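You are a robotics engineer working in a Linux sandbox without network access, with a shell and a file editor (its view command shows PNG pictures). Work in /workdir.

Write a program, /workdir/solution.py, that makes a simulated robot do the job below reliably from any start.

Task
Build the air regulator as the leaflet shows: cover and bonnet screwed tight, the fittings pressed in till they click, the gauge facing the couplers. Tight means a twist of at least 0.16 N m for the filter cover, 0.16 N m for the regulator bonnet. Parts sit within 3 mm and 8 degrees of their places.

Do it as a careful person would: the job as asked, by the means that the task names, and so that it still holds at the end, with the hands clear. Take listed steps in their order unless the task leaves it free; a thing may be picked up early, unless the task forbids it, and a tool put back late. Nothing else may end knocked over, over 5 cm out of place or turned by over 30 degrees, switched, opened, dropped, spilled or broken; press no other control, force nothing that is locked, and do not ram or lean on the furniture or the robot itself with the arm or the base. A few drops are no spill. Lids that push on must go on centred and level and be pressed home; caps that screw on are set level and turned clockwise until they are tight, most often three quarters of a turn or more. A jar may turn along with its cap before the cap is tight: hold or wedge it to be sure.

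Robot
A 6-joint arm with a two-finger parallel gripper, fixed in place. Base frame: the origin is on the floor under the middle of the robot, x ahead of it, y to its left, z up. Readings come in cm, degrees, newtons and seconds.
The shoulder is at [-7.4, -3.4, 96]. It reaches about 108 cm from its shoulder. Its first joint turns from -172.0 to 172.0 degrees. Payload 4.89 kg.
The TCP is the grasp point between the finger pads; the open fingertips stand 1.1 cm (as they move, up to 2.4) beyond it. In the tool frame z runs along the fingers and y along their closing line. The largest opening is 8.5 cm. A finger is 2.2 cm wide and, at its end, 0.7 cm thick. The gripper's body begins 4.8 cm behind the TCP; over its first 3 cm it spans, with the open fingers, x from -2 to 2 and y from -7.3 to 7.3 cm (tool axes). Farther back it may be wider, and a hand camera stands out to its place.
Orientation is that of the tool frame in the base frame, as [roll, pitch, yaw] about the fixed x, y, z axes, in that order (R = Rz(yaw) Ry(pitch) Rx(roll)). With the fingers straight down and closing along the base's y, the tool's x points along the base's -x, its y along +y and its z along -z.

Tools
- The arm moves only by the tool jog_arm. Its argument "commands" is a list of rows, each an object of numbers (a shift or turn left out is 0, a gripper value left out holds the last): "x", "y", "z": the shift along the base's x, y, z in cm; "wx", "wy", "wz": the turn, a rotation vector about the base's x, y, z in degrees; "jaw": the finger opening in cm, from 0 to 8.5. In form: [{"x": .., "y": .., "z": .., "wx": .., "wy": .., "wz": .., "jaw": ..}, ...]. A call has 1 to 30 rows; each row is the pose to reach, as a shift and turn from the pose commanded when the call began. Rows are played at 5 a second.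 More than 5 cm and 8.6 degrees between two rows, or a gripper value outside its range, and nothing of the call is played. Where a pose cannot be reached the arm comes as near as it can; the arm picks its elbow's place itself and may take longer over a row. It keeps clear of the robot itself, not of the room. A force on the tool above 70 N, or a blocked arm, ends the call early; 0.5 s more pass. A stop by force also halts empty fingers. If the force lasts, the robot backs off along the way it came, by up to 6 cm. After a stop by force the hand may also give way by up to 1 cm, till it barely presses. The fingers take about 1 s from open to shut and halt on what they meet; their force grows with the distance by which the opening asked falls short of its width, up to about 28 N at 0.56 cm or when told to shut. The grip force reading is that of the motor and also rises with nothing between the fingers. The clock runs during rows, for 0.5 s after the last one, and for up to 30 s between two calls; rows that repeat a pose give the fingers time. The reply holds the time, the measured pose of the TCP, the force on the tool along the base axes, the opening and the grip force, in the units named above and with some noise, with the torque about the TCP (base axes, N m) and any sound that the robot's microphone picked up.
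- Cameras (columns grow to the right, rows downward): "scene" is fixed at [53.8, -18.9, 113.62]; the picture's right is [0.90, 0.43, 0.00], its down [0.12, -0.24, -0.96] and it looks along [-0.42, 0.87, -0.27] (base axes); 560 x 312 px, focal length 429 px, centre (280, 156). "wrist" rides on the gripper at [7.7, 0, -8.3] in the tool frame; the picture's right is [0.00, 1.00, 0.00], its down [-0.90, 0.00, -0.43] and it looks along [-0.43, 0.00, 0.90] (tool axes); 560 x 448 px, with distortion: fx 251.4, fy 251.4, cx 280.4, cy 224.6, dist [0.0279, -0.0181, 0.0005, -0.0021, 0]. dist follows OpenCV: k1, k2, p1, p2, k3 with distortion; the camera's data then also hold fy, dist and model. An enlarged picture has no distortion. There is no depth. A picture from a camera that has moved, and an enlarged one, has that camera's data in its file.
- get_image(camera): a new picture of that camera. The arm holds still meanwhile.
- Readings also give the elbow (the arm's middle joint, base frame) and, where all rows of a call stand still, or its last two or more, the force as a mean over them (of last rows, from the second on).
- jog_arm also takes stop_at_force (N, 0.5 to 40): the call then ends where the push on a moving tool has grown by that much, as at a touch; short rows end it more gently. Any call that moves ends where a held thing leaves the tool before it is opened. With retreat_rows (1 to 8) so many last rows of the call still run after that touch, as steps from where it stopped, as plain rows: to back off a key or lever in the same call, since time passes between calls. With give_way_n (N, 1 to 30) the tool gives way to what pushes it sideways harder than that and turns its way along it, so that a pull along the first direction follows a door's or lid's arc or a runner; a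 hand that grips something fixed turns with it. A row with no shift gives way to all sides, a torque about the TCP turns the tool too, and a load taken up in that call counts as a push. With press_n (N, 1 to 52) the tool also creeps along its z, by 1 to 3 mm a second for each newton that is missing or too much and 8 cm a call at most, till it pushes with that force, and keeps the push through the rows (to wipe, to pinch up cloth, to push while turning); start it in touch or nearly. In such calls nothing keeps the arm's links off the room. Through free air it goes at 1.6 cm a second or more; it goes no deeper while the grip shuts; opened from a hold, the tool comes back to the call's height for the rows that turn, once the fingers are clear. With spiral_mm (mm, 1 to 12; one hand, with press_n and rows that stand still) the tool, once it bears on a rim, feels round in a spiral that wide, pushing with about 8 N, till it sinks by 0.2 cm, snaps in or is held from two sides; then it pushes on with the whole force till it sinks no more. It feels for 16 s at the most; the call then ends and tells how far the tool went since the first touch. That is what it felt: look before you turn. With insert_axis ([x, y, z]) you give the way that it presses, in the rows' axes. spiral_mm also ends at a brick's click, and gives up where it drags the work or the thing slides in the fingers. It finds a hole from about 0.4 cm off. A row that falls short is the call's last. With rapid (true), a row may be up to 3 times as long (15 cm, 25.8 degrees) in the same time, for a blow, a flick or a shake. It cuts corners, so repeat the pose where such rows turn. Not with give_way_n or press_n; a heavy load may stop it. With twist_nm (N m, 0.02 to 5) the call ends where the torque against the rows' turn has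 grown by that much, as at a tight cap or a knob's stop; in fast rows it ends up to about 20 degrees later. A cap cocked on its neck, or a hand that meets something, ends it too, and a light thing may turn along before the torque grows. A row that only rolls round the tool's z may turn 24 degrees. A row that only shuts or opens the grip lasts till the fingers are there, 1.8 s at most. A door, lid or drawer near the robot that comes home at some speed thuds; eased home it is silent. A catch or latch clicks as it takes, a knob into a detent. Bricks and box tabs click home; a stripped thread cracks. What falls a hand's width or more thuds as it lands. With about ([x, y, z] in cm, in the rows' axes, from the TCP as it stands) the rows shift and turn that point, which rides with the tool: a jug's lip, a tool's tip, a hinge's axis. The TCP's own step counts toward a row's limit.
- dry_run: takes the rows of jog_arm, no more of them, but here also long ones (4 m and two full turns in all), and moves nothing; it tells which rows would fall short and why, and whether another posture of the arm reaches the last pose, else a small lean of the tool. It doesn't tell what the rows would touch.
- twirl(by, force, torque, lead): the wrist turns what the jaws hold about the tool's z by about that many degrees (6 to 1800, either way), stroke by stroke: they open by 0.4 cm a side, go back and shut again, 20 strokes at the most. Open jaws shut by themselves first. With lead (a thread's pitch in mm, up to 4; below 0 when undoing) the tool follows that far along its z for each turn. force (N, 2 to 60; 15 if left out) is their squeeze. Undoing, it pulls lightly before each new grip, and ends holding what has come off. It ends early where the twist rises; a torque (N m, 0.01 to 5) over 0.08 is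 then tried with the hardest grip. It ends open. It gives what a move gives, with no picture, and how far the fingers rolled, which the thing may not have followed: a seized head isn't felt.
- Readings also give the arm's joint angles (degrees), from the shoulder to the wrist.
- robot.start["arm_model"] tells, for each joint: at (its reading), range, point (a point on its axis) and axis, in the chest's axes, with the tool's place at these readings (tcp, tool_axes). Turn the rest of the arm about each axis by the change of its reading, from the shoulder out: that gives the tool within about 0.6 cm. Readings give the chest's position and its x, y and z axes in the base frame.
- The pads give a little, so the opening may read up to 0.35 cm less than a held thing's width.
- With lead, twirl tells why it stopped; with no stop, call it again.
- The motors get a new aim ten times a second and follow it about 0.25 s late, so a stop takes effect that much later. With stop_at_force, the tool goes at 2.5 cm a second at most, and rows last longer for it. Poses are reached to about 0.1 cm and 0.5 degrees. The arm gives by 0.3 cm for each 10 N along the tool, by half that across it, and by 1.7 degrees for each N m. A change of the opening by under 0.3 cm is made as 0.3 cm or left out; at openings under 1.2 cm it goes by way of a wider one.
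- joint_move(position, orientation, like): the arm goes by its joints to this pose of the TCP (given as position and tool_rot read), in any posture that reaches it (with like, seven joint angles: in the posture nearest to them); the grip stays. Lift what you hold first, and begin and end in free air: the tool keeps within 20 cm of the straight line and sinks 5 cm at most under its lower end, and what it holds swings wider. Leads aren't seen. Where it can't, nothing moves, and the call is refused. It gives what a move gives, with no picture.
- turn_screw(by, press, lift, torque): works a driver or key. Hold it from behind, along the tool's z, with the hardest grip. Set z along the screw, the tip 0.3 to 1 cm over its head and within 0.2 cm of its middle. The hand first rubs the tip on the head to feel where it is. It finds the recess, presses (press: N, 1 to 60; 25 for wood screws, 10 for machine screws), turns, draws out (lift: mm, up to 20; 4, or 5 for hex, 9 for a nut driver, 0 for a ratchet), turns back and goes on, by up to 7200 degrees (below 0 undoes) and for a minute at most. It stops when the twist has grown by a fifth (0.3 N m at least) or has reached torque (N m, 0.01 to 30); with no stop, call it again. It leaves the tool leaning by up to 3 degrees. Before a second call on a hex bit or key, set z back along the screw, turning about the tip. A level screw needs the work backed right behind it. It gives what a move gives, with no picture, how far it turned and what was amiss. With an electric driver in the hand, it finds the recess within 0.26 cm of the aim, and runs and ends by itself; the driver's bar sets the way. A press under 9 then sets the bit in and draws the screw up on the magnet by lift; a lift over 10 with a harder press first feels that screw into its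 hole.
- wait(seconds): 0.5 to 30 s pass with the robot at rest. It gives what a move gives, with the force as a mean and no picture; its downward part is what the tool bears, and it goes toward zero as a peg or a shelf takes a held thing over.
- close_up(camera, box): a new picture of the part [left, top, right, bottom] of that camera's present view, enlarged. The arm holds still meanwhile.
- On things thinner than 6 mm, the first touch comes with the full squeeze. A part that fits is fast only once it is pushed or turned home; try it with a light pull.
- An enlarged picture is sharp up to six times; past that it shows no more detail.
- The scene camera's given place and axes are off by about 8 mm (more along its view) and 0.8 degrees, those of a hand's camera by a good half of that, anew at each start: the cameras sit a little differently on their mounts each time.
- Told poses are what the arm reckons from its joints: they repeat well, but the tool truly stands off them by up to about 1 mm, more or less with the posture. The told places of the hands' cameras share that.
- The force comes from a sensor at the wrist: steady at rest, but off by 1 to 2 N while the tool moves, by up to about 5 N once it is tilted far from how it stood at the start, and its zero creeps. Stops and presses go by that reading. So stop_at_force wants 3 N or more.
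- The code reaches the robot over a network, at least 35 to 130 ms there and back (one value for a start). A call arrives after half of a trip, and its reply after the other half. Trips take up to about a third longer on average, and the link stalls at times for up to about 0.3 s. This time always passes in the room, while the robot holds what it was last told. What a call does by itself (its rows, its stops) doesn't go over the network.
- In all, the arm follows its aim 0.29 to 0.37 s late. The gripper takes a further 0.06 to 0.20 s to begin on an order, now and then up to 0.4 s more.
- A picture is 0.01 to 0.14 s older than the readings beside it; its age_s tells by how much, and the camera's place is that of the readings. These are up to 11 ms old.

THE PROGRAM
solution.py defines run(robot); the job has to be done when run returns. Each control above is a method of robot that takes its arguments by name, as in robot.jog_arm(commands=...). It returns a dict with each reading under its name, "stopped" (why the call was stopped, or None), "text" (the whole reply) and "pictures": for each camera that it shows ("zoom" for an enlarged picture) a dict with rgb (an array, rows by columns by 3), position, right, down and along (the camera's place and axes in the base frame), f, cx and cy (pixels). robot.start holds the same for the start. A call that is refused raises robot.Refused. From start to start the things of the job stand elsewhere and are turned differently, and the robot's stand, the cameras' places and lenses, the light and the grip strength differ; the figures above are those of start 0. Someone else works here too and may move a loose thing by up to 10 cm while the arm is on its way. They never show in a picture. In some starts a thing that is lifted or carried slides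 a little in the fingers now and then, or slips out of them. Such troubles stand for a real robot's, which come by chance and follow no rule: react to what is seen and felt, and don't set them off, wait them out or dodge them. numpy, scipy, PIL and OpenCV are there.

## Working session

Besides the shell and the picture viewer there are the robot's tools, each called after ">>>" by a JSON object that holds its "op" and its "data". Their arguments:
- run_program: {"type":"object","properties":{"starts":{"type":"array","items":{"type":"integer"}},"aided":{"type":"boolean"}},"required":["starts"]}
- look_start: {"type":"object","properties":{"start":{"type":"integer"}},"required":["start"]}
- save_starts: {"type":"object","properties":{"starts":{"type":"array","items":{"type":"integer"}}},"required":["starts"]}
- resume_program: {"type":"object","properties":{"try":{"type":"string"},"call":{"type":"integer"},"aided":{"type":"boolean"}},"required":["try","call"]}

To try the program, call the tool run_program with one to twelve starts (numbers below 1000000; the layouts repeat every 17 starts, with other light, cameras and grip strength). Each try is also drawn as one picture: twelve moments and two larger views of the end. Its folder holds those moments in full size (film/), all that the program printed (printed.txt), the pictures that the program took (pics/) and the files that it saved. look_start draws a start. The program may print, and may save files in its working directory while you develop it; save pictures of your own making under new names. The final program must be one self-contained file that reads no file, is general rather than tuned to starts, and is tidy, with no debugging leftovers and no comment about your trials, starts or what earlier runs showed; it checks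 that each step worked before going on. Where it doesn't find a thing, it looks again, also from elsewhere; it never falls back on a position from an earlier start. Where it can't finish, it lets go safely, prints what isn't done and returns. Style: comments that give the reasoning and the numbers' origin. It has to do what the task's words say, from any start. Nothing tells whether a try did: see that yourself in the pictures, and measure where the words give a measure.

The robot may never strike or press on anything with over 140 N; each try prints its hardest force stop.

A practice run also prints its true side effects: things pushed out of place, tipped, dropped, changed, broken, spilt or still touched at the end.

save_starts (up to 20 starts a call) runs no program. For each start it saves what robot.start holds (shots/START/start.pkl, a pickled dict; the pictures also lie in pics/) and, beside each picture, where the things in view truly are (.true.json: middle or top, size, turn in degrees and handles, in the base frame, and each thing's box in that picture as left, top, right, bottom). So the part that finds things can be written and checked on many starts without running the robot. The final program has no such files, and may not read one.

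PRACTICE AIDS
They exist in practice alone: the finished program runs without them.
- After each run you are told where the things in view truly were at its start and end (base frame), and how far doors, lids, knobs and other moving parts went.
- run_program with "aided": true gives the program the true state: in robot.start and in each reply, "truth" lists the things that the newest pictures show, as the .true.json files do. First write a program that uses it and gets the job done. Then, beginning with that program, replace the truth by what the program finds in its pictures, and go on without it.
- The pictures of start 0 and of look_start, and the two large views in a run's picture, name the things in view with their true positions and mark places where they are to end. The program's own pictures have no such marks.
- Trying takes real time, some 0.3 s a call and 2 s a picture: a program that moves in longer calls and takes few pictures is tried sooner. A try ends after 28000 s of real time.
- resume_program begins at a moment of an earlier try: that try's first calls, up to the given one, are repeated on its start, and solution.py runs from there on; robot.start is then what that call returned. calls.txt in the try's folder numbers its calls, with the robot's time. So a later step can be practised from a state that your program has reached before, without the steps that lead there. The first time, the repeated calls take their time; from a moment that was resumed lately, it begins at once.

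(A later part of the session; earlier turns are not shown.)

```bash
cd /workdir/dev; cat p00_head.py p10_arm.py p20_shapes.py
```

```text
import contextlib
import functools
import itertools
import math

import cv2
import numpy as np
from scipy.optimize import least_squares
from scipy.spatial.transform import Rotation


# ----------------------------------------------------------------------------
# Poses. A pose is a 4 x 4 matrix; lengths are in cm and angles in degrees.
# ----------------------------------------------------------------------------

UP = np.array([0.0, 0.0, 1.0])


class Trouble(Exception):
    """A step did not work out; the caller looks again and tries anew."""


def unit(v):
    v = np.asarray(v, float)
    return v / np.maximum(np.linalg.norm(v, axis=-1, keepdims=True), 1e-12)


def dot(a, b):
    return np.sum(a * b, -1)


def heading(degrees):
    a = math.radians(degrees)
    return np.array([math.cos(a), math.sin(a), 0.0])


def azimuth(v):
    return math.degrees(math.atan2(v[1], v[0]))


def angle_between(a, b):
    return math.degrees(math.acos(np.clip(unit(a) @ unit(b), -1.0, 1.0)))


def turn(vector):
    """The rotation matrix of a rotation vector."""
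    return cv2.Rodrigues(np.radians(np.asarray(vector, float)))[0]


def turn_vector(rotation):
    return Rotation.from_matrix(rotation).as_rotvec(degrees=True)


def pose(position=(0, 0, 0), rotation=np.eye(3)):
    result = np.eye(4)
    result[:3, :3] = rotation
    result[:3, 3] = position
    return result


def frame(z, x):
    """The rotation whose z is `z` and whose x comes as near to `x` as it can."""
    z = unit(z)
    y = unit(np.cross(z, x))
    return np.column_stack([np.cross(y, z), y, z])


def inverse(t):
    return pose(-t[:3, :3].T @ t[:3, 3], t[:3, :3].T)


def carry(t, points):
    return np.asarray(points, float) @ t[:3, :3].T + t[:3, 3]


def shifted(t, by):
    return pose(t[:3, 3] + by, t[:3, :3])


def turned(t, vector, about):
    rotation = turn(vector)
    return pose(rotation @ (t[:3, 3] - about) + about, rotation @ t[:3, :3])


def spins(t, step):
    """The pose turned about its own z, all the way round."""
    return np.array([t @ pose(rotation=turn(UP * angle)) for angle in range(0, 360, step)])


def gap_between(a, b):
    """The distance and the angle between two poses."""
    cosine = (np.trace(a[:3, :3].T @ b[:3, :3]) - 1) / 2
    return (float(np.linalg.norm(a[:3, 3] - b[:3, 3])),
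            math.degrees(math.acos(np.clip(cosine, -1.0, 1.0))))


def line(a, b, step=4.5, swing=8.0):
    """The poses after `a` on the straight way to `b`."""
    distance, angle = gap_between(a, b)
    count = max(1, math.ceil(max(distance / step, angle / swing)))
    shift, vector = b[:3, 3] - a[:3, 3], turn_vector(b[:3, :3] @ a[:3, :3].T)
    return [pose(a[:3, 3] + shift * k, turn(vector * k) @ a[:3, :3])
            for k in np.arange(1, count + 1) / count]


# ----------------------------------------------------------------------------
# The arm
# ----------------------------------------------------------------------------

class Kinematics:
    """The six joints in closed form, elbow up, with the lengths that the robot tells."""

    def __init__(self, start):
        model = start["arm_model"]
        used = [0, 1, 3, 4, 5, 6]  # the third entry is a joint that this arm lacks
        chest = np.array(start["chest position"], float)
        points = np.array(model["point"], float)[used] + chest
        axes = np.array(model["axis"], float)[used]
        self.limits = np.array(model["range"], float)[used]
        self.base = points[0]
        across = axes[1]
        self.upper = np.linalg.norm(np.cross(points[2] - points[1], across))
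        self.fore = np.linalg.norm(np.cross(points[3] - points[2], across))
        self.offset = (points[4] - points[0]) @ across
        self.knuckle = (points[4] - points[5]) @ axes[4]
        self.hand = (np.array(model["tcp"]) + chest - points[4]) @ axes[5]

    def solve(self, tools):
        """The joint angles for each tool pose, and how many degrees they have to spare."""
        tools = np.asarray(tools)
        x, y, z, position = tools[:, :3].transpose(2, 0, 1)
        wrist = position - self.hand * z - self.base
        span = np.maximum(np.hypot(wrist[:, 0], wrist[:, 1]), self.offset)
        q1 = np.arctan2(wrist[:, 1], wrist[:, 0]) - np.arcsin(self.offset / span)
        out = np.column_stack([np.cos(q1), np.sin(q1), 0 * q1])
        pitch = np.arctan2(dot(z, out), -z[:, 2])
        knuckle = np.cos(pitch)[:, None] * out + np.sin(pitch)[:, None] * UP
        first = wrist - self.knuckle * knuckle
        r, h = dot(first, out), first[:, 2]
        cosine = (r * r + h * h - self.upper ** 2 - self.fore ** 2) / (2 * self.upper * self.fore)
        q3 = np.arccos(np.clip(cosine, -1, 1))
        q2 = np.arctan2(r, h) - np.arctan2(self.fore * np.sin(q3), self.upper + self.fore * np.cos(q3))
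        q5 = np.arccos(np.clip(dot(z, np.cross(UP, out)), -1, 1))
        q6 = np.arctan2(dot(y, knuckle), -dot(x, knuckle))
        q = np.degrees(np.column_stack([q1, q2, q3, pitch + q2 + q3, q5, q6]))
        spare = np.minimum(q - self.limits[:, 0], self.limits[:, 1] - q).min(1)
        # Near a straight elbow or wrist, small steps of the tool take large ones of the joints.
        # Past 146 degrees of the fifth joint, the robot finds the gripper too near its forearm.
        return q, np.min([spare, (q[:, 2] - 12) / 2, (q[:, 4] - 12) / 2, 146 - q[:, 4]], 0)

    def links(self, q):
        """For rows of joint angles: the elbow, the forearm's end, and the axes of the three wrist joints."""
        q1, q2, q3, q4, q5, _ = np.radians(q).T[..., None]
        out = np.hstack([np.cos(q1), np.sin(q1), 0 * q1])
        across = np.cross(UP, out)
        elbow = self.base + self.upper * (np.sin(q2) * out + np.cos(q2) * UP)
        end = elbow + self.fore * (np.sin(q2 + q3) * out + np.cos(q2 + q3) * UP)
        knuckle = np.cos(q4 - q2 - q3) * out + np.sin(q4 - q2 - q3) * UP
        return elbow, end, across, knuckle, np.sin(q5) * np.cross(across, knuckle) + np.cos(q5) * across

    def rotations(self, q):
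        """The tool's rotation for rows of joint angles."""
        *_, knuckle, z = self.links(q)
        q6 = np.radians(q[:, 5:])
        x = -np.cos(q6) * knuckle - np.sin(q6) * np.cross(z, knuckle)
        return np.stack([x, np.cross(z, x), z], -1)

    def housings(self, q):
        """The centres of balls of radius 5.5 cm that cover the forearm's end and the wrist's housings."""
        elbow, end, across, knuckle, _ = self.links(q)
        corner = end + self.offset * across
        return np.stack([end - 3 * across, (end + corner) / 2, corner - 3 * knuckle, corner + 3 * knuckle,
                         end + 0.2 * (elbow - end), end + 0.4 * (elbow - end)], 1)


class Arm:
    """Plays lists of tool poses and keeps the newest readings."""

    ROWS = 30

    def __init__(self, robot):
        self.robot = robot
        self.kinematics = Kinematics(robot.start)
        self.clicks = 0  # how many have been heard
        self.read(robot.start)
        self.aim = self.tool
        self.jaw = self.gap

    def call(self, control, **arguments):
        try:
            return getattr(self.robot, control)(**arguments)
        except self.robot.Refused as refusal:
            raise Trouble(f"{control} was refused: {refusal}") from refusal

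    def read(self, reply):
        self.reply = reply
        self.clicks += any(word in str(reply.get("heard")) for word in ("snap", "click"))
        rotation = Rotation.from_euler("xyz", reply["tool_rot"], degrees=True).as_matrix()
        self.tool = pose(reply["position"], rotation)
        self.force = np.array(reply["wrist_force"], float)
        self.gap = reply["finger_gap"]
        return reply

    def play(self, poses, jaw=None, **options):
        """Go through the poses. Returns why the robot stopped early, or None."""
        if jaw is not None:
            self.jaw = float(np.clip(jaw, 0.0, 8.5))
        for first in range(0, len(poses), self.ROWS):
            chunk, rows = poses[first:first + self.ROWS], []
            for t in chunk:
                values = [*(t[:3, 3] - self.aim[:3, 3]), *turn_vector(t[:3, :3] @ self.aim[:3, :3].T)]
                row = dict(zip(("x", "y", "z", "wx", "wy", "wz"), (round(float(v), 4) for v in values)))
                rows.append(row if jaw is None else dict(row, jaw=self.jaw))
            reply = self.read(self.call("jog_arm", commands=rows, **options))
            distance, angle = gap_between(self.tool, chunk[-1])
            if reply["stopped"] or distance > 1.5 or angle > 5:
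                self.aim = self.tool
                return reply["stopped"] or "fell short"
            self.aim = chunk[-1]
        return None


# ----------------------------------------------------------------------------
# Shapes. The sizes were measured on enlarged pictures of the parts. Each part
# has its z along its axis, with z = 0 at the end that goes onto the block.
# ----------------------------------------------------------------------------

MATERIALS = ("wood", "brass", "black", "steel", "white", "green", "sky", "red", "yellow", "blue", "stand")


class Lathe:
    """A turned piece: its outline as (radius, height, material up to the next point)."""

    CELL = 0.02

    def __init__(self, outline, place=np.eye(4), square=False):
        self.place, self.back, self.square = place, inverse(place), square
        self.outline = np.array([point[:2] for point in outline], float)
        self.materials = [MATERIALS.index(point[2]) for point in outline[:-1]]
        # A map of the section, shaved by 0.04 cm so that the surface does not hide itself.
        cells = np.round(self.outline / self.CELL).astype(np.int32) + (0, 5)
        width, height = cells.max(0) + 6
        both = np.zeros((height, 2 * width), np.uint8)
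        for side in (1, -1):
            cv2.fillPoly(both, [(cells * (side, 1) + (width, 0)).astype(np.int32)], 1)
        self.section = cv2.erode(both, np.ones((7, 7), np.uint8))[:, width:].astype(bool)

    def contains(self, points):
        local = carry(self.back, points)
        x, y = np.abs(local[..., 0]), np.abs(local[..., 1])
        radius = np.maximum(x, y) if self.square else np.hypot(x, y)
        rows = np.clip(local[..., 2] / self.CELL + 5.5, 0, self.section.shape[0] - 1)
        columns = np.minimum(radius / self.CELL + 0.5, self.section.shape[1] - 1)
        return self.section[rows.astype(int), columns.astype(int)]

    def hull(self):
        """Cylinders (place, half sizes) that cover the piece: its thick span, and its thin ends."""
        radii, heights = self.outline.T * np.array([[1.42 if self.square else 1], [1]])
        thick = heights[radii > 0.75 * radii.max()]
        spans = [(thick.min(), thick.max(), radii.max())]
        for end in (heights < thick.min(), heights > thick.max()):
            if end.any():
                spans.append((min(heights[end].min(), thick.max()), max(heights[end].max(), thick.min()),
                              radii[end].max()))
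        return [(self.place @ pose(UP * (low + high) / 2), (radius, (high - low) / 2)) for low, high, radius in spans]

    def ring(self, radius, height, spacing):
        """Points round the piece, with the outward direction at each."""
        count = 4 * max(2, round(radius * math.pi / 2 / spacing))
        angles = (np.arange(count) + 0.5) * 2 * math.pi / count
        out = np.column_stack([np.cos(angles), np.sin(angles), np.zeros(count)])
        if not self.square:
            return out * radius + height * UP, out
        out = out / np.abs(out).max(1, keepdims=True)
        return out * radius + height * UP, np.trunc(out * 1.0001)

    def skin(self, spacing):
        """Points over the surface, with their normals and materials."""
        points, normals, materials = [], [], []
        for a, b, material in zip(self.outline, self.outline[1:], self.materials):
            length = np.linalg.norm(b - a)
            count = int(length / spacing + 0.6)
            for k in (np.arange(count) + 0.5) / max(count, 1):
                ring, out = self.ring(*(a + (b - a) * k), spacing)
                points.append(ring)
                normals.append((out * (b - a)[1] - UP * (b - a)[0]) / length)
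                materials += [material] * len(ring)
        return (carry(self.place, np.vstack(points)), np.vstack(normals) @ self.place[:3, :3].T,
                np.array(materials))

    def edges(self, eye, spacing):
        """Points and directions of the rims, and of the flanks as seen from `eye`."""
        eye = carry(self.back, eye)
        points, directions = [], []
        for radius, height in self.outline:
            if radius > 0:
                ring, out = self.ring(radius, height, 1.5 * spacing)
                points.append(ring)
                directions.append(np.cross(UP, out))
        for (r0, h0), (r1, h1) in zip(self.outline, self.outline[1:]):
            count = int((h1 - h0) / spacing * 1.5 + 0.5)
            if count < 1:
                continue
            if self.square:
                sides = [np.array([x, y, 0.0]) for x in (1, -1) for y in (1, -1)]
            else:
                cosine = (r0 + (r1 - r0) / (h1 - h0) * (eye[2] - h0)) / max(math.hypot(*eye[:2]), 1e-6)
                half = math.degrees(math.acos(cosine)) if abs(cosine) < 1 else None
                sides = [] if half is None else [heading(azimuth(eye) + s * half) for s in (1, -1)]
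            for side in sides:
                a, b = side * r0 + h0 * UP, side * r1 + h1 * UP
                points.append(a + (b - a) * (np.arange(count)[:, None] + 0.5) / count)
                directions.append(np.tile(unit(b - a), (count, 1)))
        return carry(self.place, np.vstack(points)), np.vstack(directions) @ self.place[:3, :3].T


class Part:
    """One of the parts to be fitted.

    `port` is where it goes and `seat` the height of its lower end over the block's top once
    it is home. `rests` are the ways in which it can rest on a table at z = 0, the usual one first.
    """

    layer = None

    def __init__(self, name, kind, length, pieces, port, seat, holds, rests):
        self.name, self.kind, self.length, self.pieces = name, kind, length, pieces
        self.port, self.seat = port, seat
        # By its ends, a cap is taken low down, so that the pad spans its mouth.
        low = 1.0 if kind == "cap" else 0.0
        self.holds = holds + [Hold((low, -0.45, length / 2), (low, 0.45, length / 2), length, UP, spare=True)]
        if kind == "fitting":
            self.holds.append(Hold(UP * 0.2, UP * 1.3, 1.0, spare=True))
        self.middle = UP * length / 2
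        self.rests = [shifted(rest, -carry(rest, self.middle) * (1, 1, 0)) for rest in rests]
        skins = [piece.skin(0.28) for piece in pieces]
        self.points, self.normals, self.materials = (np.concatenate(column) for column in zip(*skins))
        self.colour = MATERIALS[np.bincount(self.materials).argmax()]
        self.radius = max(piece.outline[:, 0].max() for piece in pieces)
        self.hull = [cylinder for piece in pieces for cylinder in piece.hull()]

    def rests_on(self, floor, place):
        """Whether the pose is one of the part's rests on a floor of that height."""
        height = carry(place, self.middle)[2] - floor
        return any(abs(carry(rest, self.middle)[2] - height) < 0.2 and np.abs(rest - place)[2, :3].max() < 0.05
                   for rest in self.rests)

    @functools.lru_cache(None)
    def looks(self, direction):
        """Seen from that direction: surface points, their materials and weights, and a halo of
        points 0.4 cm outside the outline."""
        towards = unit(direction)
        facing = self.normals @ towards
        seen = np.nonzero(facing > 0.3)[0]
        seen = seen[~self.hidden(self.points[seen], self.middle + 35 * towards)]
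        seen = seen[::1 + len(seen) // 200]
        materials = self.materials[seen]
        # A small patch of another material tells more than its share of the area.
        weights = facing[seen] / np.sqrt(np.bincount(materials, facing[seen])[materials] + 10)
        axes = frame(towards, (0.6, 0.7, 0.4))[:, :2]
        mask = np.zeros((120, 120), np.uint8)
        mask[tuple(np.int32((self.points - self.middle) @ axes * 10 + 60.5).T[::-1])] = 1
        mask = cv2.dilate(mask, cv2.getStructuringElement(cv2.MORPH_ELLIPSE, (9, 9)))
        border = cv2.findContours(mask, cv2.RETR_EXTERNAL, cv2.CHAIN_APPROX_NONE)[0][0][::3, 0]
        return self.points[seen], materials, weights / weights.sum(), self.middle + (border - 60) / 10 @ axes.T

    def hidden(self, points, eye):
        steps = np.linspace(0.25, 2.6, 26)[:, None] ** 2
        rays = points[:, None] + unit(eye - points)[:, None] * steps
        return np.any([piece.contains(rays).any(1) for piece in self.pieces], 0)

    def edges(self, eye, spacing):
        points, directions = (np.vstack(c) for c in zip(*(p.edges(eye, spacing) for p in self.pieces)))
        seen = ~self.hidden(points, eye)
        return points[seen], directions[seen]


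class Coil(Part):
    """A spring is full of edges, so only the border of its colour is traced."""

    def edges(self, eye, spacing):
        points, directions = super().edges(eye, spacing)
        rays = unit(points - eye)
        sides = 0.12 * unit(np.cross(directions, rays))
        along = np.linspace(-4, 4, 81)[:, None, None] * rays
        right, left = (self.pieces[0].contains(points + k * sides + along).any(0) for k in (1, -1))
        border = right != left
        return points[border], np.where(right[:, None], directions, -directions)[border]

    def layer(self, picture):
        return cv2.GaussianBlur(picture.like(self.colour), (0, 0), 1) / 2


class Hold:
    """Where the pads may take a part: on both sides of the line from `a` to `b`, `width` apart.

    `across` is their closing line; on a round part any line square to the axis will do. A spare
    hold only serves to get the part out of a tight spot.
    """

    def __init__(self, a, b, width, across=None, spare=False):
        self.line = np.linspace(np.array(a, float), np.array(b, float), 25)
        self.length, self.width, self.across, self.spare = math.dist(a, b), width, across, spare


def round_hold(low, high, width):
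    return [Hold(UP * low, UP * high, width)]


class Lines:
    """Fixed edges: points, and the edge's direction at each.

    With a `layer`, an edge is a rise in that layer of a picture, from its right to its left.
    """

    def __init__(self, points, directions, layer=None):
        self.points, self.directions, self.layer = points, directions, layer
        self.middle = points.mean(0)

    def edges(self, eye, spacing):
        return self.points, self.directions


def marks(circles, half=None):
    """Level circles (x, y, z, radius), and a rectangle with those half sizes round them."""
    circles, out = np.array(circles, float), np.array([heading(7.5 * k) for k in range(48)])
    points = [(circles[:, None, :3] + circles[:, None, 3:] * out).reshape(-1, 3)]
    directions = [np.tile(np.cross(UP, out), (len(circles), 1))]
    for along, side in itertools.product((0, 1), (1, -1)) if half else ():
        steps = np.arange(0.6 - half[along], half[along] - 0.6, 0.3)
        points.append(np.outer(steps, np.eye(3)[along]) + side * half[1 - along] * np.eye(3)[1 - along])
        directions.append(np.tile(np.eye(3)[along], (len(steps), 1)))
    return Lines(np.vstack(points), np.vstack(directions))


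PAD_HALF, PAD_LENGTH = 1.1, 3.75


def fingertip(gap):
    """How far the fingertips stand beyond the TCP; they swing on links 5.5 cm long."""
    return math.sqrt(5.5 ** 2 - (gap / 2 - 0.68) ** 2) - 3.1


def pad_faces(gap):
    """The grey sides of the finger pads, in the tool frame, where black borders on them."""
    tip, points, directions = fingertip(gap), [], []
    for side in (1, -1):
        inner, outer = side * (gap / 2 + 0.14), side * (gap / 2 + 0.655)
        corners = np.array([(PAD_HALF, y, tip - back) for y, back in
                            ((inner, 0.2), (inner, PAD_LENGTH), (outer, PAD_LENGTH), (outer, 1.5))])
        for a, b in zip(corners, corners[1:]):
            points.append(np.linspace(a, b, 18)[2:-2])
            directions.append(np.tile(side * unit(b - a), (14, 1)))
    return Lines(np.vstack(points), np.vstack(directions), lambda picture: picture.tones[..., 0])


# The block's frame lies in the middle of its top; x runs to the right and y to the back,
# as the leaflet shows it.
BLOCK_HALF, BLOCK_HEIGHT, NECK_HEIGHT = (10.2, 5.0), 2.8, 1.0
PORTS = {"in": (-8.2, -3.1), "red": (-4.1, -3.1), "yellow": (0.0, -3.1), "blue": (4.1, -3.1),
         "safe": (8.2, -3.1), "filter": (-6.8, 2.12), "valve": (0.2, 2.12), "gauge": (7.2, 2.12)}
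RINGS = ("red", "yellow", "blue")
NECKS = {"filter": (1.55, 1.36), "valve": (1.35, 1.15)}  # the radii of their top faces
RING_CIRCLES = [(*PORTS[port], 0, radius) for port in RINGS for radius in (1.4, 0.73)]
RING_MARKS = marks(RING_CIRCLES)
BLOCK_MARKS = marks(RING_CIRCLES + [(*PORTS[port], 0, 0.62) for port in ("in", "safe", "gauge")]
                    + [(*PORTS[port], NECK_HEIGHT, radius) for port in NECKS for radius in NECKS[port]],
                    BLOCK_HALF)

# A wooden stand's frame lies in the middle of its top, with x along its three holes.
STAND_HALF, STAND_HEIGHT = (8.0, 2.5), 2.2
STAND_MARKS = marks([(x, 0, 0, 0.6) for x in (-5.3, 0, 5.3)], STAND_HALF)
# The leaflet is an A3 card that leans back on a prop.
LEAFLET_HALF, LEAFLET_LEAN, LEAFLET_DEPTH = (21.0, 14.85), 27.0, 19.3

# All fittings end in the same brass stem with an O-ring.
STEM_LENGTH = 1.4
STEM = [(0, 0, "brass"), (0.35, 0, "brass"), (0.5, 0.18, "brass"), (0.5, 0.5, "black"),
        (0.5, 0.7, "brass"), (0.5, STEM_LENGTH, "brass")]
STANDING = np.eye(4)


def lying(height, slope=0.0, x=-UP):
    """On its side, with the axis at that height where z = 0."""
    return pose(UP * height, frame((1, 0, math.tan(math.radians(slope))), x))


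def upside_down(length):
    return pose(UP * length, frame(-UP, (1, 0, 0)))


def coupler(colour):
    outline = STEM + [(0.95, 1.4, "brass"), (0.95, 2.6, colour), (1.1, 2.62, colour), (1.1, 4.78, colour),
                      (0.92, 4.88, "brass"), (0.9, 5.2, "brass"), (0.55, 5.2, "brass"), (0.55, 4.4, "brass"),
                      (0, 4.4)]
    part = Part(colour + " coupler", "fitting", 5.2, [Lathe(outline)], colour, -STEM_LENGTH,
                round_hold(2.6, 4.8, 2.2), [lying(1.1), upside_down(5.2)])
    part.colour = colour
    return part


FILTER = Part("filter element", "insert", 4.0, [Lathe(
    [(0.75, 0, "white"), (1.1, 0, "white"), (1.2, 0.12, "white"), (1.2, 3.88, "white"), (1.1, 4, "white"),
     (0.75, 4, "white"), (0.75, 0)])],
    "filter", 0.0, round_hold(0.1, 3.9, 2.4), [STANDING, lying(1.2)])
COVER = Part("filter cover", "cap", 5.3, [Lathe(
    [(1.78, 0, "sky"), (2.1, 0, "sky"), (2.1, 4.4, "sky"), (2.05, 4.85, "sky"), (1.6, 5.3, "sky"), (0, 5.3, "sky"),
     (0, 4.9, "sky"), (1.78, 4.9, "sky"), (1.78, 0)])],
    "filter", 0.0, round_hold(0, 4.5, 4.2), [lying(2.1), STANDING, upside_down(5.3)])
PLUNGER = Part("valve plunger", "insert", 5.0, [Lathe(
    [(0, 0, "brass"), (0.88, 0, "brass"), (1, 0.15, "brass"), (1, 0.55, "black"), (1, 0.8, "brass"),
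     (1, 2.5, "brass"), (0.9, 2.6, "brass"), (0.6, 2.6, "brass"), (0.6, 4.75, "brass"), (0.42, 5, "brass"), (0, 5)])],
    "valve", -1.6, round_hold(0.2, 2.5, 2.0) + round_hold(2.6, 4.75, 1.2), [STANDING, lying(1.0)])
# The spring is drawn as the tube that its coils fill; their ends rise and fall by a pitch of 0.4 cm.
SPRING = Coil("coil spring", "insert", 3.0, [Lathe(
    [(0.7, 0.25, "green"), (0.98, 0.25, "green"), (0.98, 2.75, "green"), (0.7, 2.75, "green"), (0.7, 0.25)])],
    "valve", 1.2, round_hold(0, 3, 2.0), [STANDING, lying(1.0)])
BONNET = Part("regulator bonnet", "cap", 6.4, [Lathe(
    [(1.55, 0, "black"), (1.78, 0, "black"), (1.87, 0.12, "black"), (1.87, 4.5, "black"), (1.83, 5, "black"),
     (1.4, 5.25, "black"), (1.4, 6.25, "black"), (1.2, 6.4, "black"), (0, 6.4, "black"), (0, 4.9, "black"),
     (1.55, 4.9, "black"), (1.55, 0)])],
    "valve", 0.0, round_hold(0, 4.7, 3.8), [lying(1.9), STANDING, upside_down(6.4)])
# The gauge's dial looks along its x.
GAUGE = Part("pressure gauge", "fitting", 6.9, [
    Lathe(STEM + [(0, STEM_LENGTH)]),
    Lathe([(0, 1.4, "brass"), (0.7, 1.4, "brass"), (0.7, 2.75, "brass"), (0, 2.75)], square=True),
    Lathe([(0, 0, "black"), (1.97, 0, "black"), (2.1, 0.13, "black"), (2.1, 2.2, "black"), (1.85, 2.2, "white"),
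           (0, 2.2)], pose((-1.1, 0, 4.8), frame((1, 0, 0), UP)))],
    "gauge", -STEM_LENGTH,
    [Hold((-1.1, 0, 4.8), (1.1, 0, 4.8), 4.2, (0, 1, 0)), Hold(UP * 3.4, UP * 6.8, 2.2, (1, 0, 0))],
    [lying(1.1), lying(1.1, x=UP)])
SAFETY = Part("safety valve", "fitting", 5.8, [Lathe(
    STEM + [(0.95, 1.4, "brass"), (0.95, 2.4, "brass"), (0.8, 2.45, "brass"), (0.8, 2.9, "black"),
            (0.8, 3.2, "brass"), (0.8, 4.8, "brass"), (0.6, 5, "brass"), (0.2, 5, "steel"), (0.2, 5.4, "steel"),
            (0.5, 5.42, "steel"), (0.5, 5.7, "steel"), (0.4, 5.8, "steel"), (0, 5.8)])],
    "safe", -STEM_LENGTH, round_hold(2.6, 4.8, 1.6), [lying(1.1, -3.6)])
NIPPLE = Part("hose nipple", "fitting", 5.0, [Lathe(
    STEM[:-1] + [(0.5, 1.4, "steel"), (0.95, 1.4, "steel"), (0.95, 2.8, "steel"), (0.5, 2.92, "steel"),
                 (0.65, 3, "steel"), (0.5, 3.65, "steel"), (0.65, 3.72, "steel"), (0.5, 4.35, "steel"),
                 (0.62, 4.42, "steel"), (0.48, 5, "steel"), (0.3, 5, "steel"), (0.3, 4.4, "steel"), (0, 4.4)])],
    "in", -STEM_LENGTH, round_hold(1.4, 2.85, 1.9), [lying(0.95)])

# The leaflet's order, steps 2 to 9.
PARTS = [FILTER, COVER, PLUNGER, SPRING, BONNET, GAUGE, SAFETY, NIPPLE,
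         coupler("blue"), coupler("yellow"), coupler("red")]
```

```bash
cd /workdir/dev; cat p30_vision.py p40_scene.py
```

```text
# ----------------------------------------------------------------------------
# Seeing
# ----------------------------------------------------------------------------

# Each material's tones less those of the table's wood (brightness, red over green, green over
# blue, as logarithms), and their spreads, measured on pictures of the parts.
COLOURS = {
    "wood": ((-0.05, 0.0, 0.0), (0.45, 0.04, 0.04)),
    "brass": ((-0.3, 0.13, 0.62), (0.5, 0.11, 0.19)),
    "black": ((-1.15, -0.13, -0.22), (0.45, 0.05, 0.06)),
    "steel": ((-0.1, -0.14, -0.2), (0.45, 0.05, 0.06)),
    "white": ((0.4, -0.14, -0.17), (0.35, 0.06, 0.07)),
    "green": ((-0.5, -0.68, 0.25), (0.5, 0.2, 0.15)),
    "sky": ((-0.3, -0.68, -0.62), (0.45, 0.11, 0.08)),
    "red": ((-0.4, 1.0, -0.1), (0.45, 0.22, 0.15)),
    "yellow": ((0.1, -0.03, 0.92), (0.3, 0.1, 0.22)),
    "blue": ((-0.25, -0.55, -0.87), (0.4, 0.12, 0.12)),
    "stand": ((-0.05, 0.16, 0.25), (0.3, 0.05, 0.055)),
}


def camera_pose(shot):
    axes = np.column_stack([shot["right"], shot["down"], shot["along"]])
    return pose(shot["position"], Rotation.from_matrix(axes).as_matrix())


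class Picture:
    """An enlarged (and so undistorted) picture with its camera's corrected place."""

    def __init__(self, shot, correction=np.eye(4)):
        self.told = camera_pose(shot)
        self.f, self.centre = shot["f"], np.array([shot["cx"], shot["cy"]]) - 0.5
        self.size = np.array(shot["rgb"].shape[1::-1])
        self.correct(correction)
        # Brightness and two colour ratios, as logarithms: light and exposure only shift these.
        red, green, blue = cv2.split(np.log(cv2.GaussianBlur(shot["rgb"].astype(np.float32), (0, 0), 0.8) + 10))
        self.tones = np.dstack([(red + green + blue) / 3, red - green, green - blue])

    def correct(self, correction):
        self.camera = self.told @ correction
        self.eye = self.camera[:3, 3]

    def sort_colours(self, wood=None):
        """Rate each pixel's likeness to each material, from 0 to 1. Where the wood's two colour
        ratios are not given, they are the picture's commonest."""
        tones = self.tones.reshape(-1, 3)[::7]
        if wood is None:
            counts, *bins = np.histogram2d(tones[:, 1], tones[:, 2], 80, [(-0.2, 0.6)] * 2)
            peak = np.unravel_index(cv2.GaussianBlur(counts, (0, 0), 1.5).argmax(), counts.shape)
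            wood = np.array([bins[0][peak[0]], bins[1][peak[1]]])
        woody = np.linalg.norm(tones[:, 1:] - wood, axis=1) < 0.06
        reference = np.median(tones[woody], 0) if woody.mean() > 0.05 else np.r_[np.median(tones[:, 0]), wood]
        relative = self.tones - reference.astype(np.float32)
        misfits = np.array([((relative - np.float32(mean)) ** 2) @ np.float32(spread) ** -2
                            for mean, spread in (COLOURS[name] for name in MATERIALS)])
        self.likeness = np.exp((misfits.min(0) - misfits) / 4)
        self.wood = reference[1:]

    def like(self, name):
        return self.likeness[MATERIALS.index(name)]

    def scale_at(self, point):
        """Pixels per cm."""
        return self.f / max((point - self.eye) @ self.camera[:3, 2], 1.0)

    def project(self, points):
        local = (points - self.eye) @ self.camera[:3, :3]
        return self.centre + self.f * local[..., :2] / np.maximum(local[..., 2:], 0.5)

    def at_height(self, pixels, z):
        flat = (np.asarray(pixels, float) - self.centre) / self.f
        rays = np.concatenate([flat, np.ones_like(flat[..., :1])], -1) @ self.camera[:3, :3].T
        return self.eye + rays * (z - self.eye[2]) / np.minimum(rays[..., 2:], -0.05)

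    def shows(self, pixels, margin=2):
        return np.all((pixels >= margin) & (pixels <= self.size - 1 - margin), -1)


class Edges:
    """A shape's visible edges in a picture, with the contrast found across each of them."""

    STEP = 0.5  # pixels between samples

    def __init__(self, picture, shape, place, reach, hidden=None):
        points, directions = shape.edges(carry(inverse(place), picture.eye), 0.2)
        world = carry(place, points)
        pixels = picture.project(world)
        along = picture.project(carry(place, points + 0.01 * directions)) - pixels
        keep = picture.shows(pixels)
        if hidden is not None:
            keep &= ~hidden(world, picture.eye)
        self.picture, self.pixels = picture, pixels[keep]
        self.points, self.directions = points[keep], directions[keep]
        self.normals = unit(along[keep])[:, ::-1] * (1, -1)
        self.scale = picture.f / np.linalg.norm(carry(place, shape.middle) - picture.eye)  # pixels per cm
        self.half = math.ceil(max(reach * self.scale, 2.5) / self.STEP)
        self.contrast = self.measure(shape) if keep.any() else np.zeros((0, 2 * self.half + 1), np.float32)

    def measure(self, shape):
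        offsets = np.arange(-self.half - 2, self.half + 3) * self.STEP
        spots = self.pixels[:, None] + self.normals[:, None] * offsets[:, None]
        # Average along the edge, so that grain and edges that cross it count for little.
        along = self.normals[:, None, ::-1] * (1, -1) * min(2.0, 0.07 * self.scale)
        layer = self.picture.tones if shape.layer is None else shape.layer(self.picture)
        values = np.mean([cv2.remap(layer, (spots + k * along).astype(np.float32), None,
                                    cv2.INTER_LINEAR, borderMode=cv2.BORDER_REPLICATE) for k in (-1, 0, 1)], 0)
        steps = (values[:, 4:] - values[:, :-4]).astype(np.float32)
        if shape.layer is None:
            return np.linalg.norm(steps * np.float32([1.0, 1.3, 1.3]), axis=-1)
        return np.maximum(steps, 0)

    def ridges(self):
        """1 where a clear edge lies, less for a faint one, 0 between edges."""
        c = self.contrast
        peak = c >= cv2.dilate(c, np.ones((1, 5), np.uint8))
        return (peak * np.clip((c - 0.03) / 0.14, 0, 1)).astype(np.float32)

    def shift(self, place):
        """How far each edge point moves across its edge when the shape is put at `place`."""
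        return np.sum((self.picture.project(carry(place, self.points)) - self.pixels) * self.normals, 1)

    def nearest(self):
        """The offset of the likeliest edge from each point, and its weight."""
        offsets = np.arange(-self.half, self.half + 1) * self.STEP
        odds = self.ridges() * np.exp(-(offsets / (self.half * self.STEP)) ** 2 * 1.5)
        best = odds[:, 1:-1].argmax(1) + 1
        rows = np.arange(len(best))
        left, top, right = (self.contrast[rows, best + k] for k in (-1, 0, 1))
        between = np.clip(0.5 * (right - left) / np.maximum(2 * top - left - right, 1e-6), -0.5, 0.5)
        return offsets[best] + between * self.STEP, self.ridges()[rows, best]


def move_about(place, centre, freedoms, amounts):
    """`place` after shifts and turns (rows of `freedoms`: shift, then rotation vector)."""
    twist = amounts @ freedoms
    return shifted(turned(place, twist[3:], carry(place, centre)), twist[:3])


def fit(pictures, shape, place, freedoms, hidden=None):
    """Move a shape within `freedoms` till its edges lie on the pictures' edges.

    Each row of `freedoms` is the farthest shift or turn to try. Ever finer grids of moves are
    scored on the whole outline, which highlights and shadows cannot mimic; least squares on
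    the nearest edges then finish. Returns the pose and the share of the outline that was found.
    """
    freedoms = np.array(freedoms, float)
    count = len(freedoms)
    ticks = {1: 21, 2: 15, 3: 11, 4: 9, 5: 7, 6: 5}[count]
    grid = np.stack(np.meshgrid(*[np.linspace(-1, 1, ticks)] * count), -1).reshape(-1, count)
    widest = max(np.linalg.norm(freedoms[:, :3], axis=1).max(),
                 np.radians(np.linalg.norm(freedoms[:, 3:], axis=1).max()) * 2.5)

    def slopes(edges):
        return np.column_stack([edges.shift(move_about(place, shape.middle, freedoms, 0.02 * k)) / 0.02
                                for k in np.eye(count)])

    share = 1.0
    while share * widest > 0.08:
        scores = -0.02 * np.sum(grid ** 2, 1)
        sets = [Edges(picture, shape, place, 1.6 * share * widest, hidden) for picture in pictures]
        total = sum(len(edges.points) for edges in sets)
        if total < 12:
            return place, 0.0
        for edges in (e for e in sets if len(e.points)):
            blur = max(1.0, 1.2 * share * widest * edges.scale / (ticks - 1)) / Edges.STEP
            ridges = edges.ridges()
            soft = np.max([np.roll(ridges, k, 1) * math.exp(-0.5 * (k / blur) ** 2)
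                           for k in range(-int(2 * blur), int(2 * blur) + 1)], 0)
            moves = (grid * share).astype(np.float32) @ slopes(edges).T.astype(np.float32) / Edges.STEP
            columns = np.clip(moves + edges.half + 0.5, 0, 2 * edges.half).astype(np.int32)
            scores = scores + soft[np.arange(len(soft)), columns].sum(1) / total
        place = move_about(place, shape.middle, freedoms, share * grid[scores.argmax()])
        share *= 0.42
    quality = 0.0
    for _ in range(3):
        sets = [e for e in (Edges(picture, shape, place, 0.07, hidden) for picture in pictures) if len(e.points)]
        if not sets:
            return place, 0.0
        matrix = np.vstack([slopes(edges) for edges in sets])
        offsets, weights = (np.concatenate(column) for column in zip(*(edges.nearest() for edges in sets)))
        slack = np.concatenate([np.full(len(e.points), max(0.9, 0.035 * e.scale)) for e in sets])
        weights = weights / (1 + (offsets / slack) ** 4)
        quality = float(weights.mean())
        step = np.linalg.solve(matrix.T @ (matrix * weights[:, None]) + 4 * np.eye(count),
                               matrix.T @ (offsets * weights))
        place = move_about(place, shape.middle, freedoms, step)
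    return place, quality


def trace(picture, part, place, hidden):
    """The part's clear edges exactly as this picture shows them.

    Fitted to a later picture from the same side, they tell how far the thing has moved, free of
    the small faults of the drawn shape.
    """
    drawn = Lines(*Part.edges(part, carry(inverse(place), picture.eye), 0.15))
    edges = Edges(picture, drawn, place, 0.12, hidden)
    if len(edges.points) < 30:
        return None
    offsets, weights = edges.nearest()
    local = carry(inverse(picture.camera) @ place, edges.points)
    local[:, :2] += edges.normals * (offsets * local[:, 2] / picture.f)[:, None]
    points, clear = carry(inverse(place) @ picture.camera, local), weights > 0.7
    return Lines(points[clear], edges.directions[clear]) if clear.sum() >= 30 else None


def slide(direction, distance):
    return [*(np.asarray(direction, float) * distance), 0, 0, 0]


def swing(axis, angle):
    return [0, 0, 0, *(np.asarray(axis, float) * angle)]


def on_level(distance, angle):
    return [slide((1, 0, 0), distance), slide((0, 1, 0), distance), swing(UP, angle)]


def calibrate(views, block, pads):
    """The wrist camera's error on its mount, and the block's pose.

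    `views` are pictures of the block's rings from several sides, and `pads` pictures of the
    fingers, each with the tool's pose and the opening. The error is what makes them disagree.
    """
    def unpack(x):
        return pose(x[:3], turn(x[3:6])), move_about(block, np.zeros(3), np.eye(6), np.r_[x[6:9], 0, 0, x[9]])

    def traced(picture, shape, place, freedoms):
        edges = Edges(picture, shape, fit([picture], shape, place, freedoms)[0], 0.06)
        if len(edges.points) < 50:
            return []
        offsets, weights = edges.nearest()
        edges.pixels = edges.pixels + edges.normals * offsets[:, None]
        return [(edges, weights / (1 + (offsets / 2) ** 4))] if weights.mean() > 0.6 else []

    def errors(x):
        correction, place = unpack(x)
        rows = [x[:6] / 0.5]  # the mount is told to be off by about 0.5 cm and 0.5 degrees
        # The rings share the arm's error of 0.1 cm; the pads do not.
        for edges, weights, where, error in [(*r, place, 0.1) for r in rings] + [(*f, 0.02) for f in faces]:
            edges.picture.correct(correction)
            rows.append(edges.shift(where) / edges.scale / error * weights)
        return np.concatenate(rows)

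    x, faces = np.zeros(10), []
    for reach in (1.5, 0.3):
        correction, place = unpack(x)
        for picture in views + [pad[0] for pad in pads]:
            picture.correct(correction)
        rings = [found for picture in views for found in
                 traced(picture, RING_MARKS, place, on_level(reach, 2.5 * reach) + [slide(UP, reach)])]
        if len(rings) < 3:
            raise Trouble("too few views of the block")
        if x.any():
            faces = [(*found, tool) for picture, tool, gap in pads for found in
                     traced(picture, pad_faces(gap), tool, [slide(axis, 0.4) for axis in tool[:3, :3].T])]
        x = least_squares(errors, x, loss="soft_l1").x
    if np.sqrt(np.mean(errors(x)[6:] ** 2)) > 0.8:
        raise Trouble("the views of the block do not agree")
    return unpack(x)

# ----------------------------------------------------------------------------
# Room for the hand. The hand is a set of balls (x, y, z, radius) in the tool
# frame, and the things on the table are boxes and cylinders.
# ----------------------------------------------------------------------------

def balls(xs, ys, zs, radius):
    return [(x, y, z, radius) for x in xs for y in ys for z in zs]


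@functools.lru_cache(None)
def hand_balls(gap):
    """The hand as the scene camera shows it; the balls far from the tips include 0.4 cm to spare."""
    tip, across = fingertip(gap), np.linspace(-PAD_HALF, PAD_HALF, 5)
    finger = balls(across, (0, 0.75), (tip,), 0)
    for back in np.linspace(0.6, 4.2, 7):  # the back of a finger slopes out to its knuckle
        finger += balls(across[::2], (0, 0.75), (tip - back,), 0)
        finger += balls((-0.85, 0, 0.85), (1.15 + 0.4 * back,), (tip - back,), 0)
    finger += balls((-0.7, 0.7), (0.8, 2.4), (tip - 4.9,), 0.9)
    side = np.array(finger) + (0, gap / 2, 0, 0)
    knuckle, elbow = np.array([gap / 2 + 1.9, tip - 5.6]), np.array([5.3 + 0.08 * gap, -8.2])
    links = [(x, *(knuckle + (elbow - knuckle) * k), 1.5) for x in (-0.8, 0.8) for k in (0, 0.33, 0.67, 1)]
    side = np.vstack([side, links])
    body = (balls((-1.1, 1.1), (-3, -1, 1, 3), (-5.8, -7.8), 1.3) + balls((0,), (0,), (-11, -14, -17, -20), 4.6)
            + balls((-4.2,), (-1.2, 1.2), (-9.2, -11.2), 1.9) + balls((0,), (0,), (-24.2,), 7.5)
            + balls((8.2,), (-0.7, 0.7), (-9.7,), 2.25) + balls((5.8,), (0,), (-11.5,), 2.0))
    return np.vstack([side, side * (1, -1, 1, 1), body])


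class Solid:
    """A box, or with two half sizes (radius, height) a cylinder, round the origin of `place`."""

    def __init__(self, place, half):
        self.back, self.half = inverse(place), np.array(half, float)

    def distance(self, points):
        local = np.abs(carry(self.back, points))
        if len(self.half) == 2:
            local = np.stack([np.hypot(local[..., 0], local[..., 1]), local[..., 2]], -1)
        beyond = local - self.half
        return np.linalg.norm(np.maximum(beyond, 0), axis=-1) + np.minimum(beyond.max(-1), 0)

    def hides(self, points, eye):
        """Whether the solid lies between each point and the eye."""
        a, ray = carry(self.back, eye), (points - eye) @ self.back[:3, :3].T + 1e-9
        half = self.half[[0, 0, 1]] if len(self.half) == 2 else self.half
        ends = np.sort([(-half - a) / ray, (half - a) / ray], 0)
        enter, leave = ends[0].max(1), ends[1].min(1)
        if len(self.half) == 2:
            flat = np.sum(ray[:, :2] ** 2, 1)
            middle = -(ray[:, :2] @ a[:2]) / flat
            spread = np.sqrt(np.maximum(middle ** 2 - (a[:2] @ a[:2] - half[0] ** 2) / flat, 0))
            enter, leave = np.maximum(enter, middle - spread), np.minimum(leave, middle + spread)
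        return (enter < leave) & (enter < 1) & (leave > 0)


def fingers(tool, gap):
    """The pads and the fingers behind them, a little enlarged, as things that hide others."""
    tip = fingertip(gap)
    return [Solid(tool @ pose((0, side * (gap / 2 + out), tip - back)), half) for side in (1, -1)
            for out, back, half in ((0.33, 1.85, (1.17, 0.4, 1.95)), (1.0, 2.4, (0.8, 0.5, 1.9)),
                                    (1.7, 5.2, (1.5, 1.6, 1.4)))]


def behind(solids):
    """A test for the points that these solids hide from an eye."""
    def hidden(points, eye):
        result = np.zeros(len(points), bool)
        for solid in solids:
            result |= solid.hides(points, eye)
        return result
    return hidden


def solids_of(part, place):
    return [Solid(place @ centre, half) for centre, half in part.hull]


def slab(top, half, height):
    return Solid(top @ pose(-UP * height / 2), (*half, height / 2))


class Scene:
    """What stands where on the table."""

    def __init__(self, block):
        self.block = block
        self.table = block[2, 3] - BLOCK_HEIGHT
        self.surroundings = []  # the stands, the leaflet and the bounds of the workplace
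        self.places = {}  # the pose of each part whose place is known
        self.fitted = set()  # the parts that sit in their ports

    def port(self, name, height=0.0):
        """The pose of an upright part over a port, with its x to the front."""
        return self.block @ pose((*PORTS[name], height), turn(-90 * UP))

    def over_block(self, place):
        return place[2, 3] - self.block[2, 3]

    def move_block(self, block):
        for part in self.fitted:
            self.places[part] = block @ inverse(self.block) @ self.places[part]
        self.block = block

    def on_block(self, without=None):
        return [solid for part in self.fitted if part is not without
                for solid in solids_of(part, self.places[part])]

    def fixed(self, without=None):
        """Everything but the loose parts."""
        necks = [Solid(self.port(neck), (radii[0] + 0.1, NECK_HEIGHT)) for neck, radii in NECKS.items()]
        return [slab(self.block, BLOCK_HALF, BLOCK_HEIGHT)] + necks + self.on_block(without) + self.surroundings

    def solids(self, without=None):
        return self.fixed(without) + [solid for part, place in self.places.items()
                                      if part is not without and part not in self.fitted
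                                      for solid in solids_of(part, place)]


def clearance(points, radii, solids, enough):
    """The least gap between each row of balls and the solids, up to `enough`."""
    gaps = np.full(points.shape[:2], float(enough))
    radii = np.broadcast_to(radii, gaps.shape)
    centres = points.mean(1)
    spans = (np.linalg.norm(points - centres[:, None], axis=-1) + radii).max(1)
    for solid in solids:
        near = solid.distance(centres) < spans + enough
        if near.any():
            gaps[near] = np.minimum(gaps[near], solid.distance(points[near]) - radii[near])
    return gaps.min(1)
```

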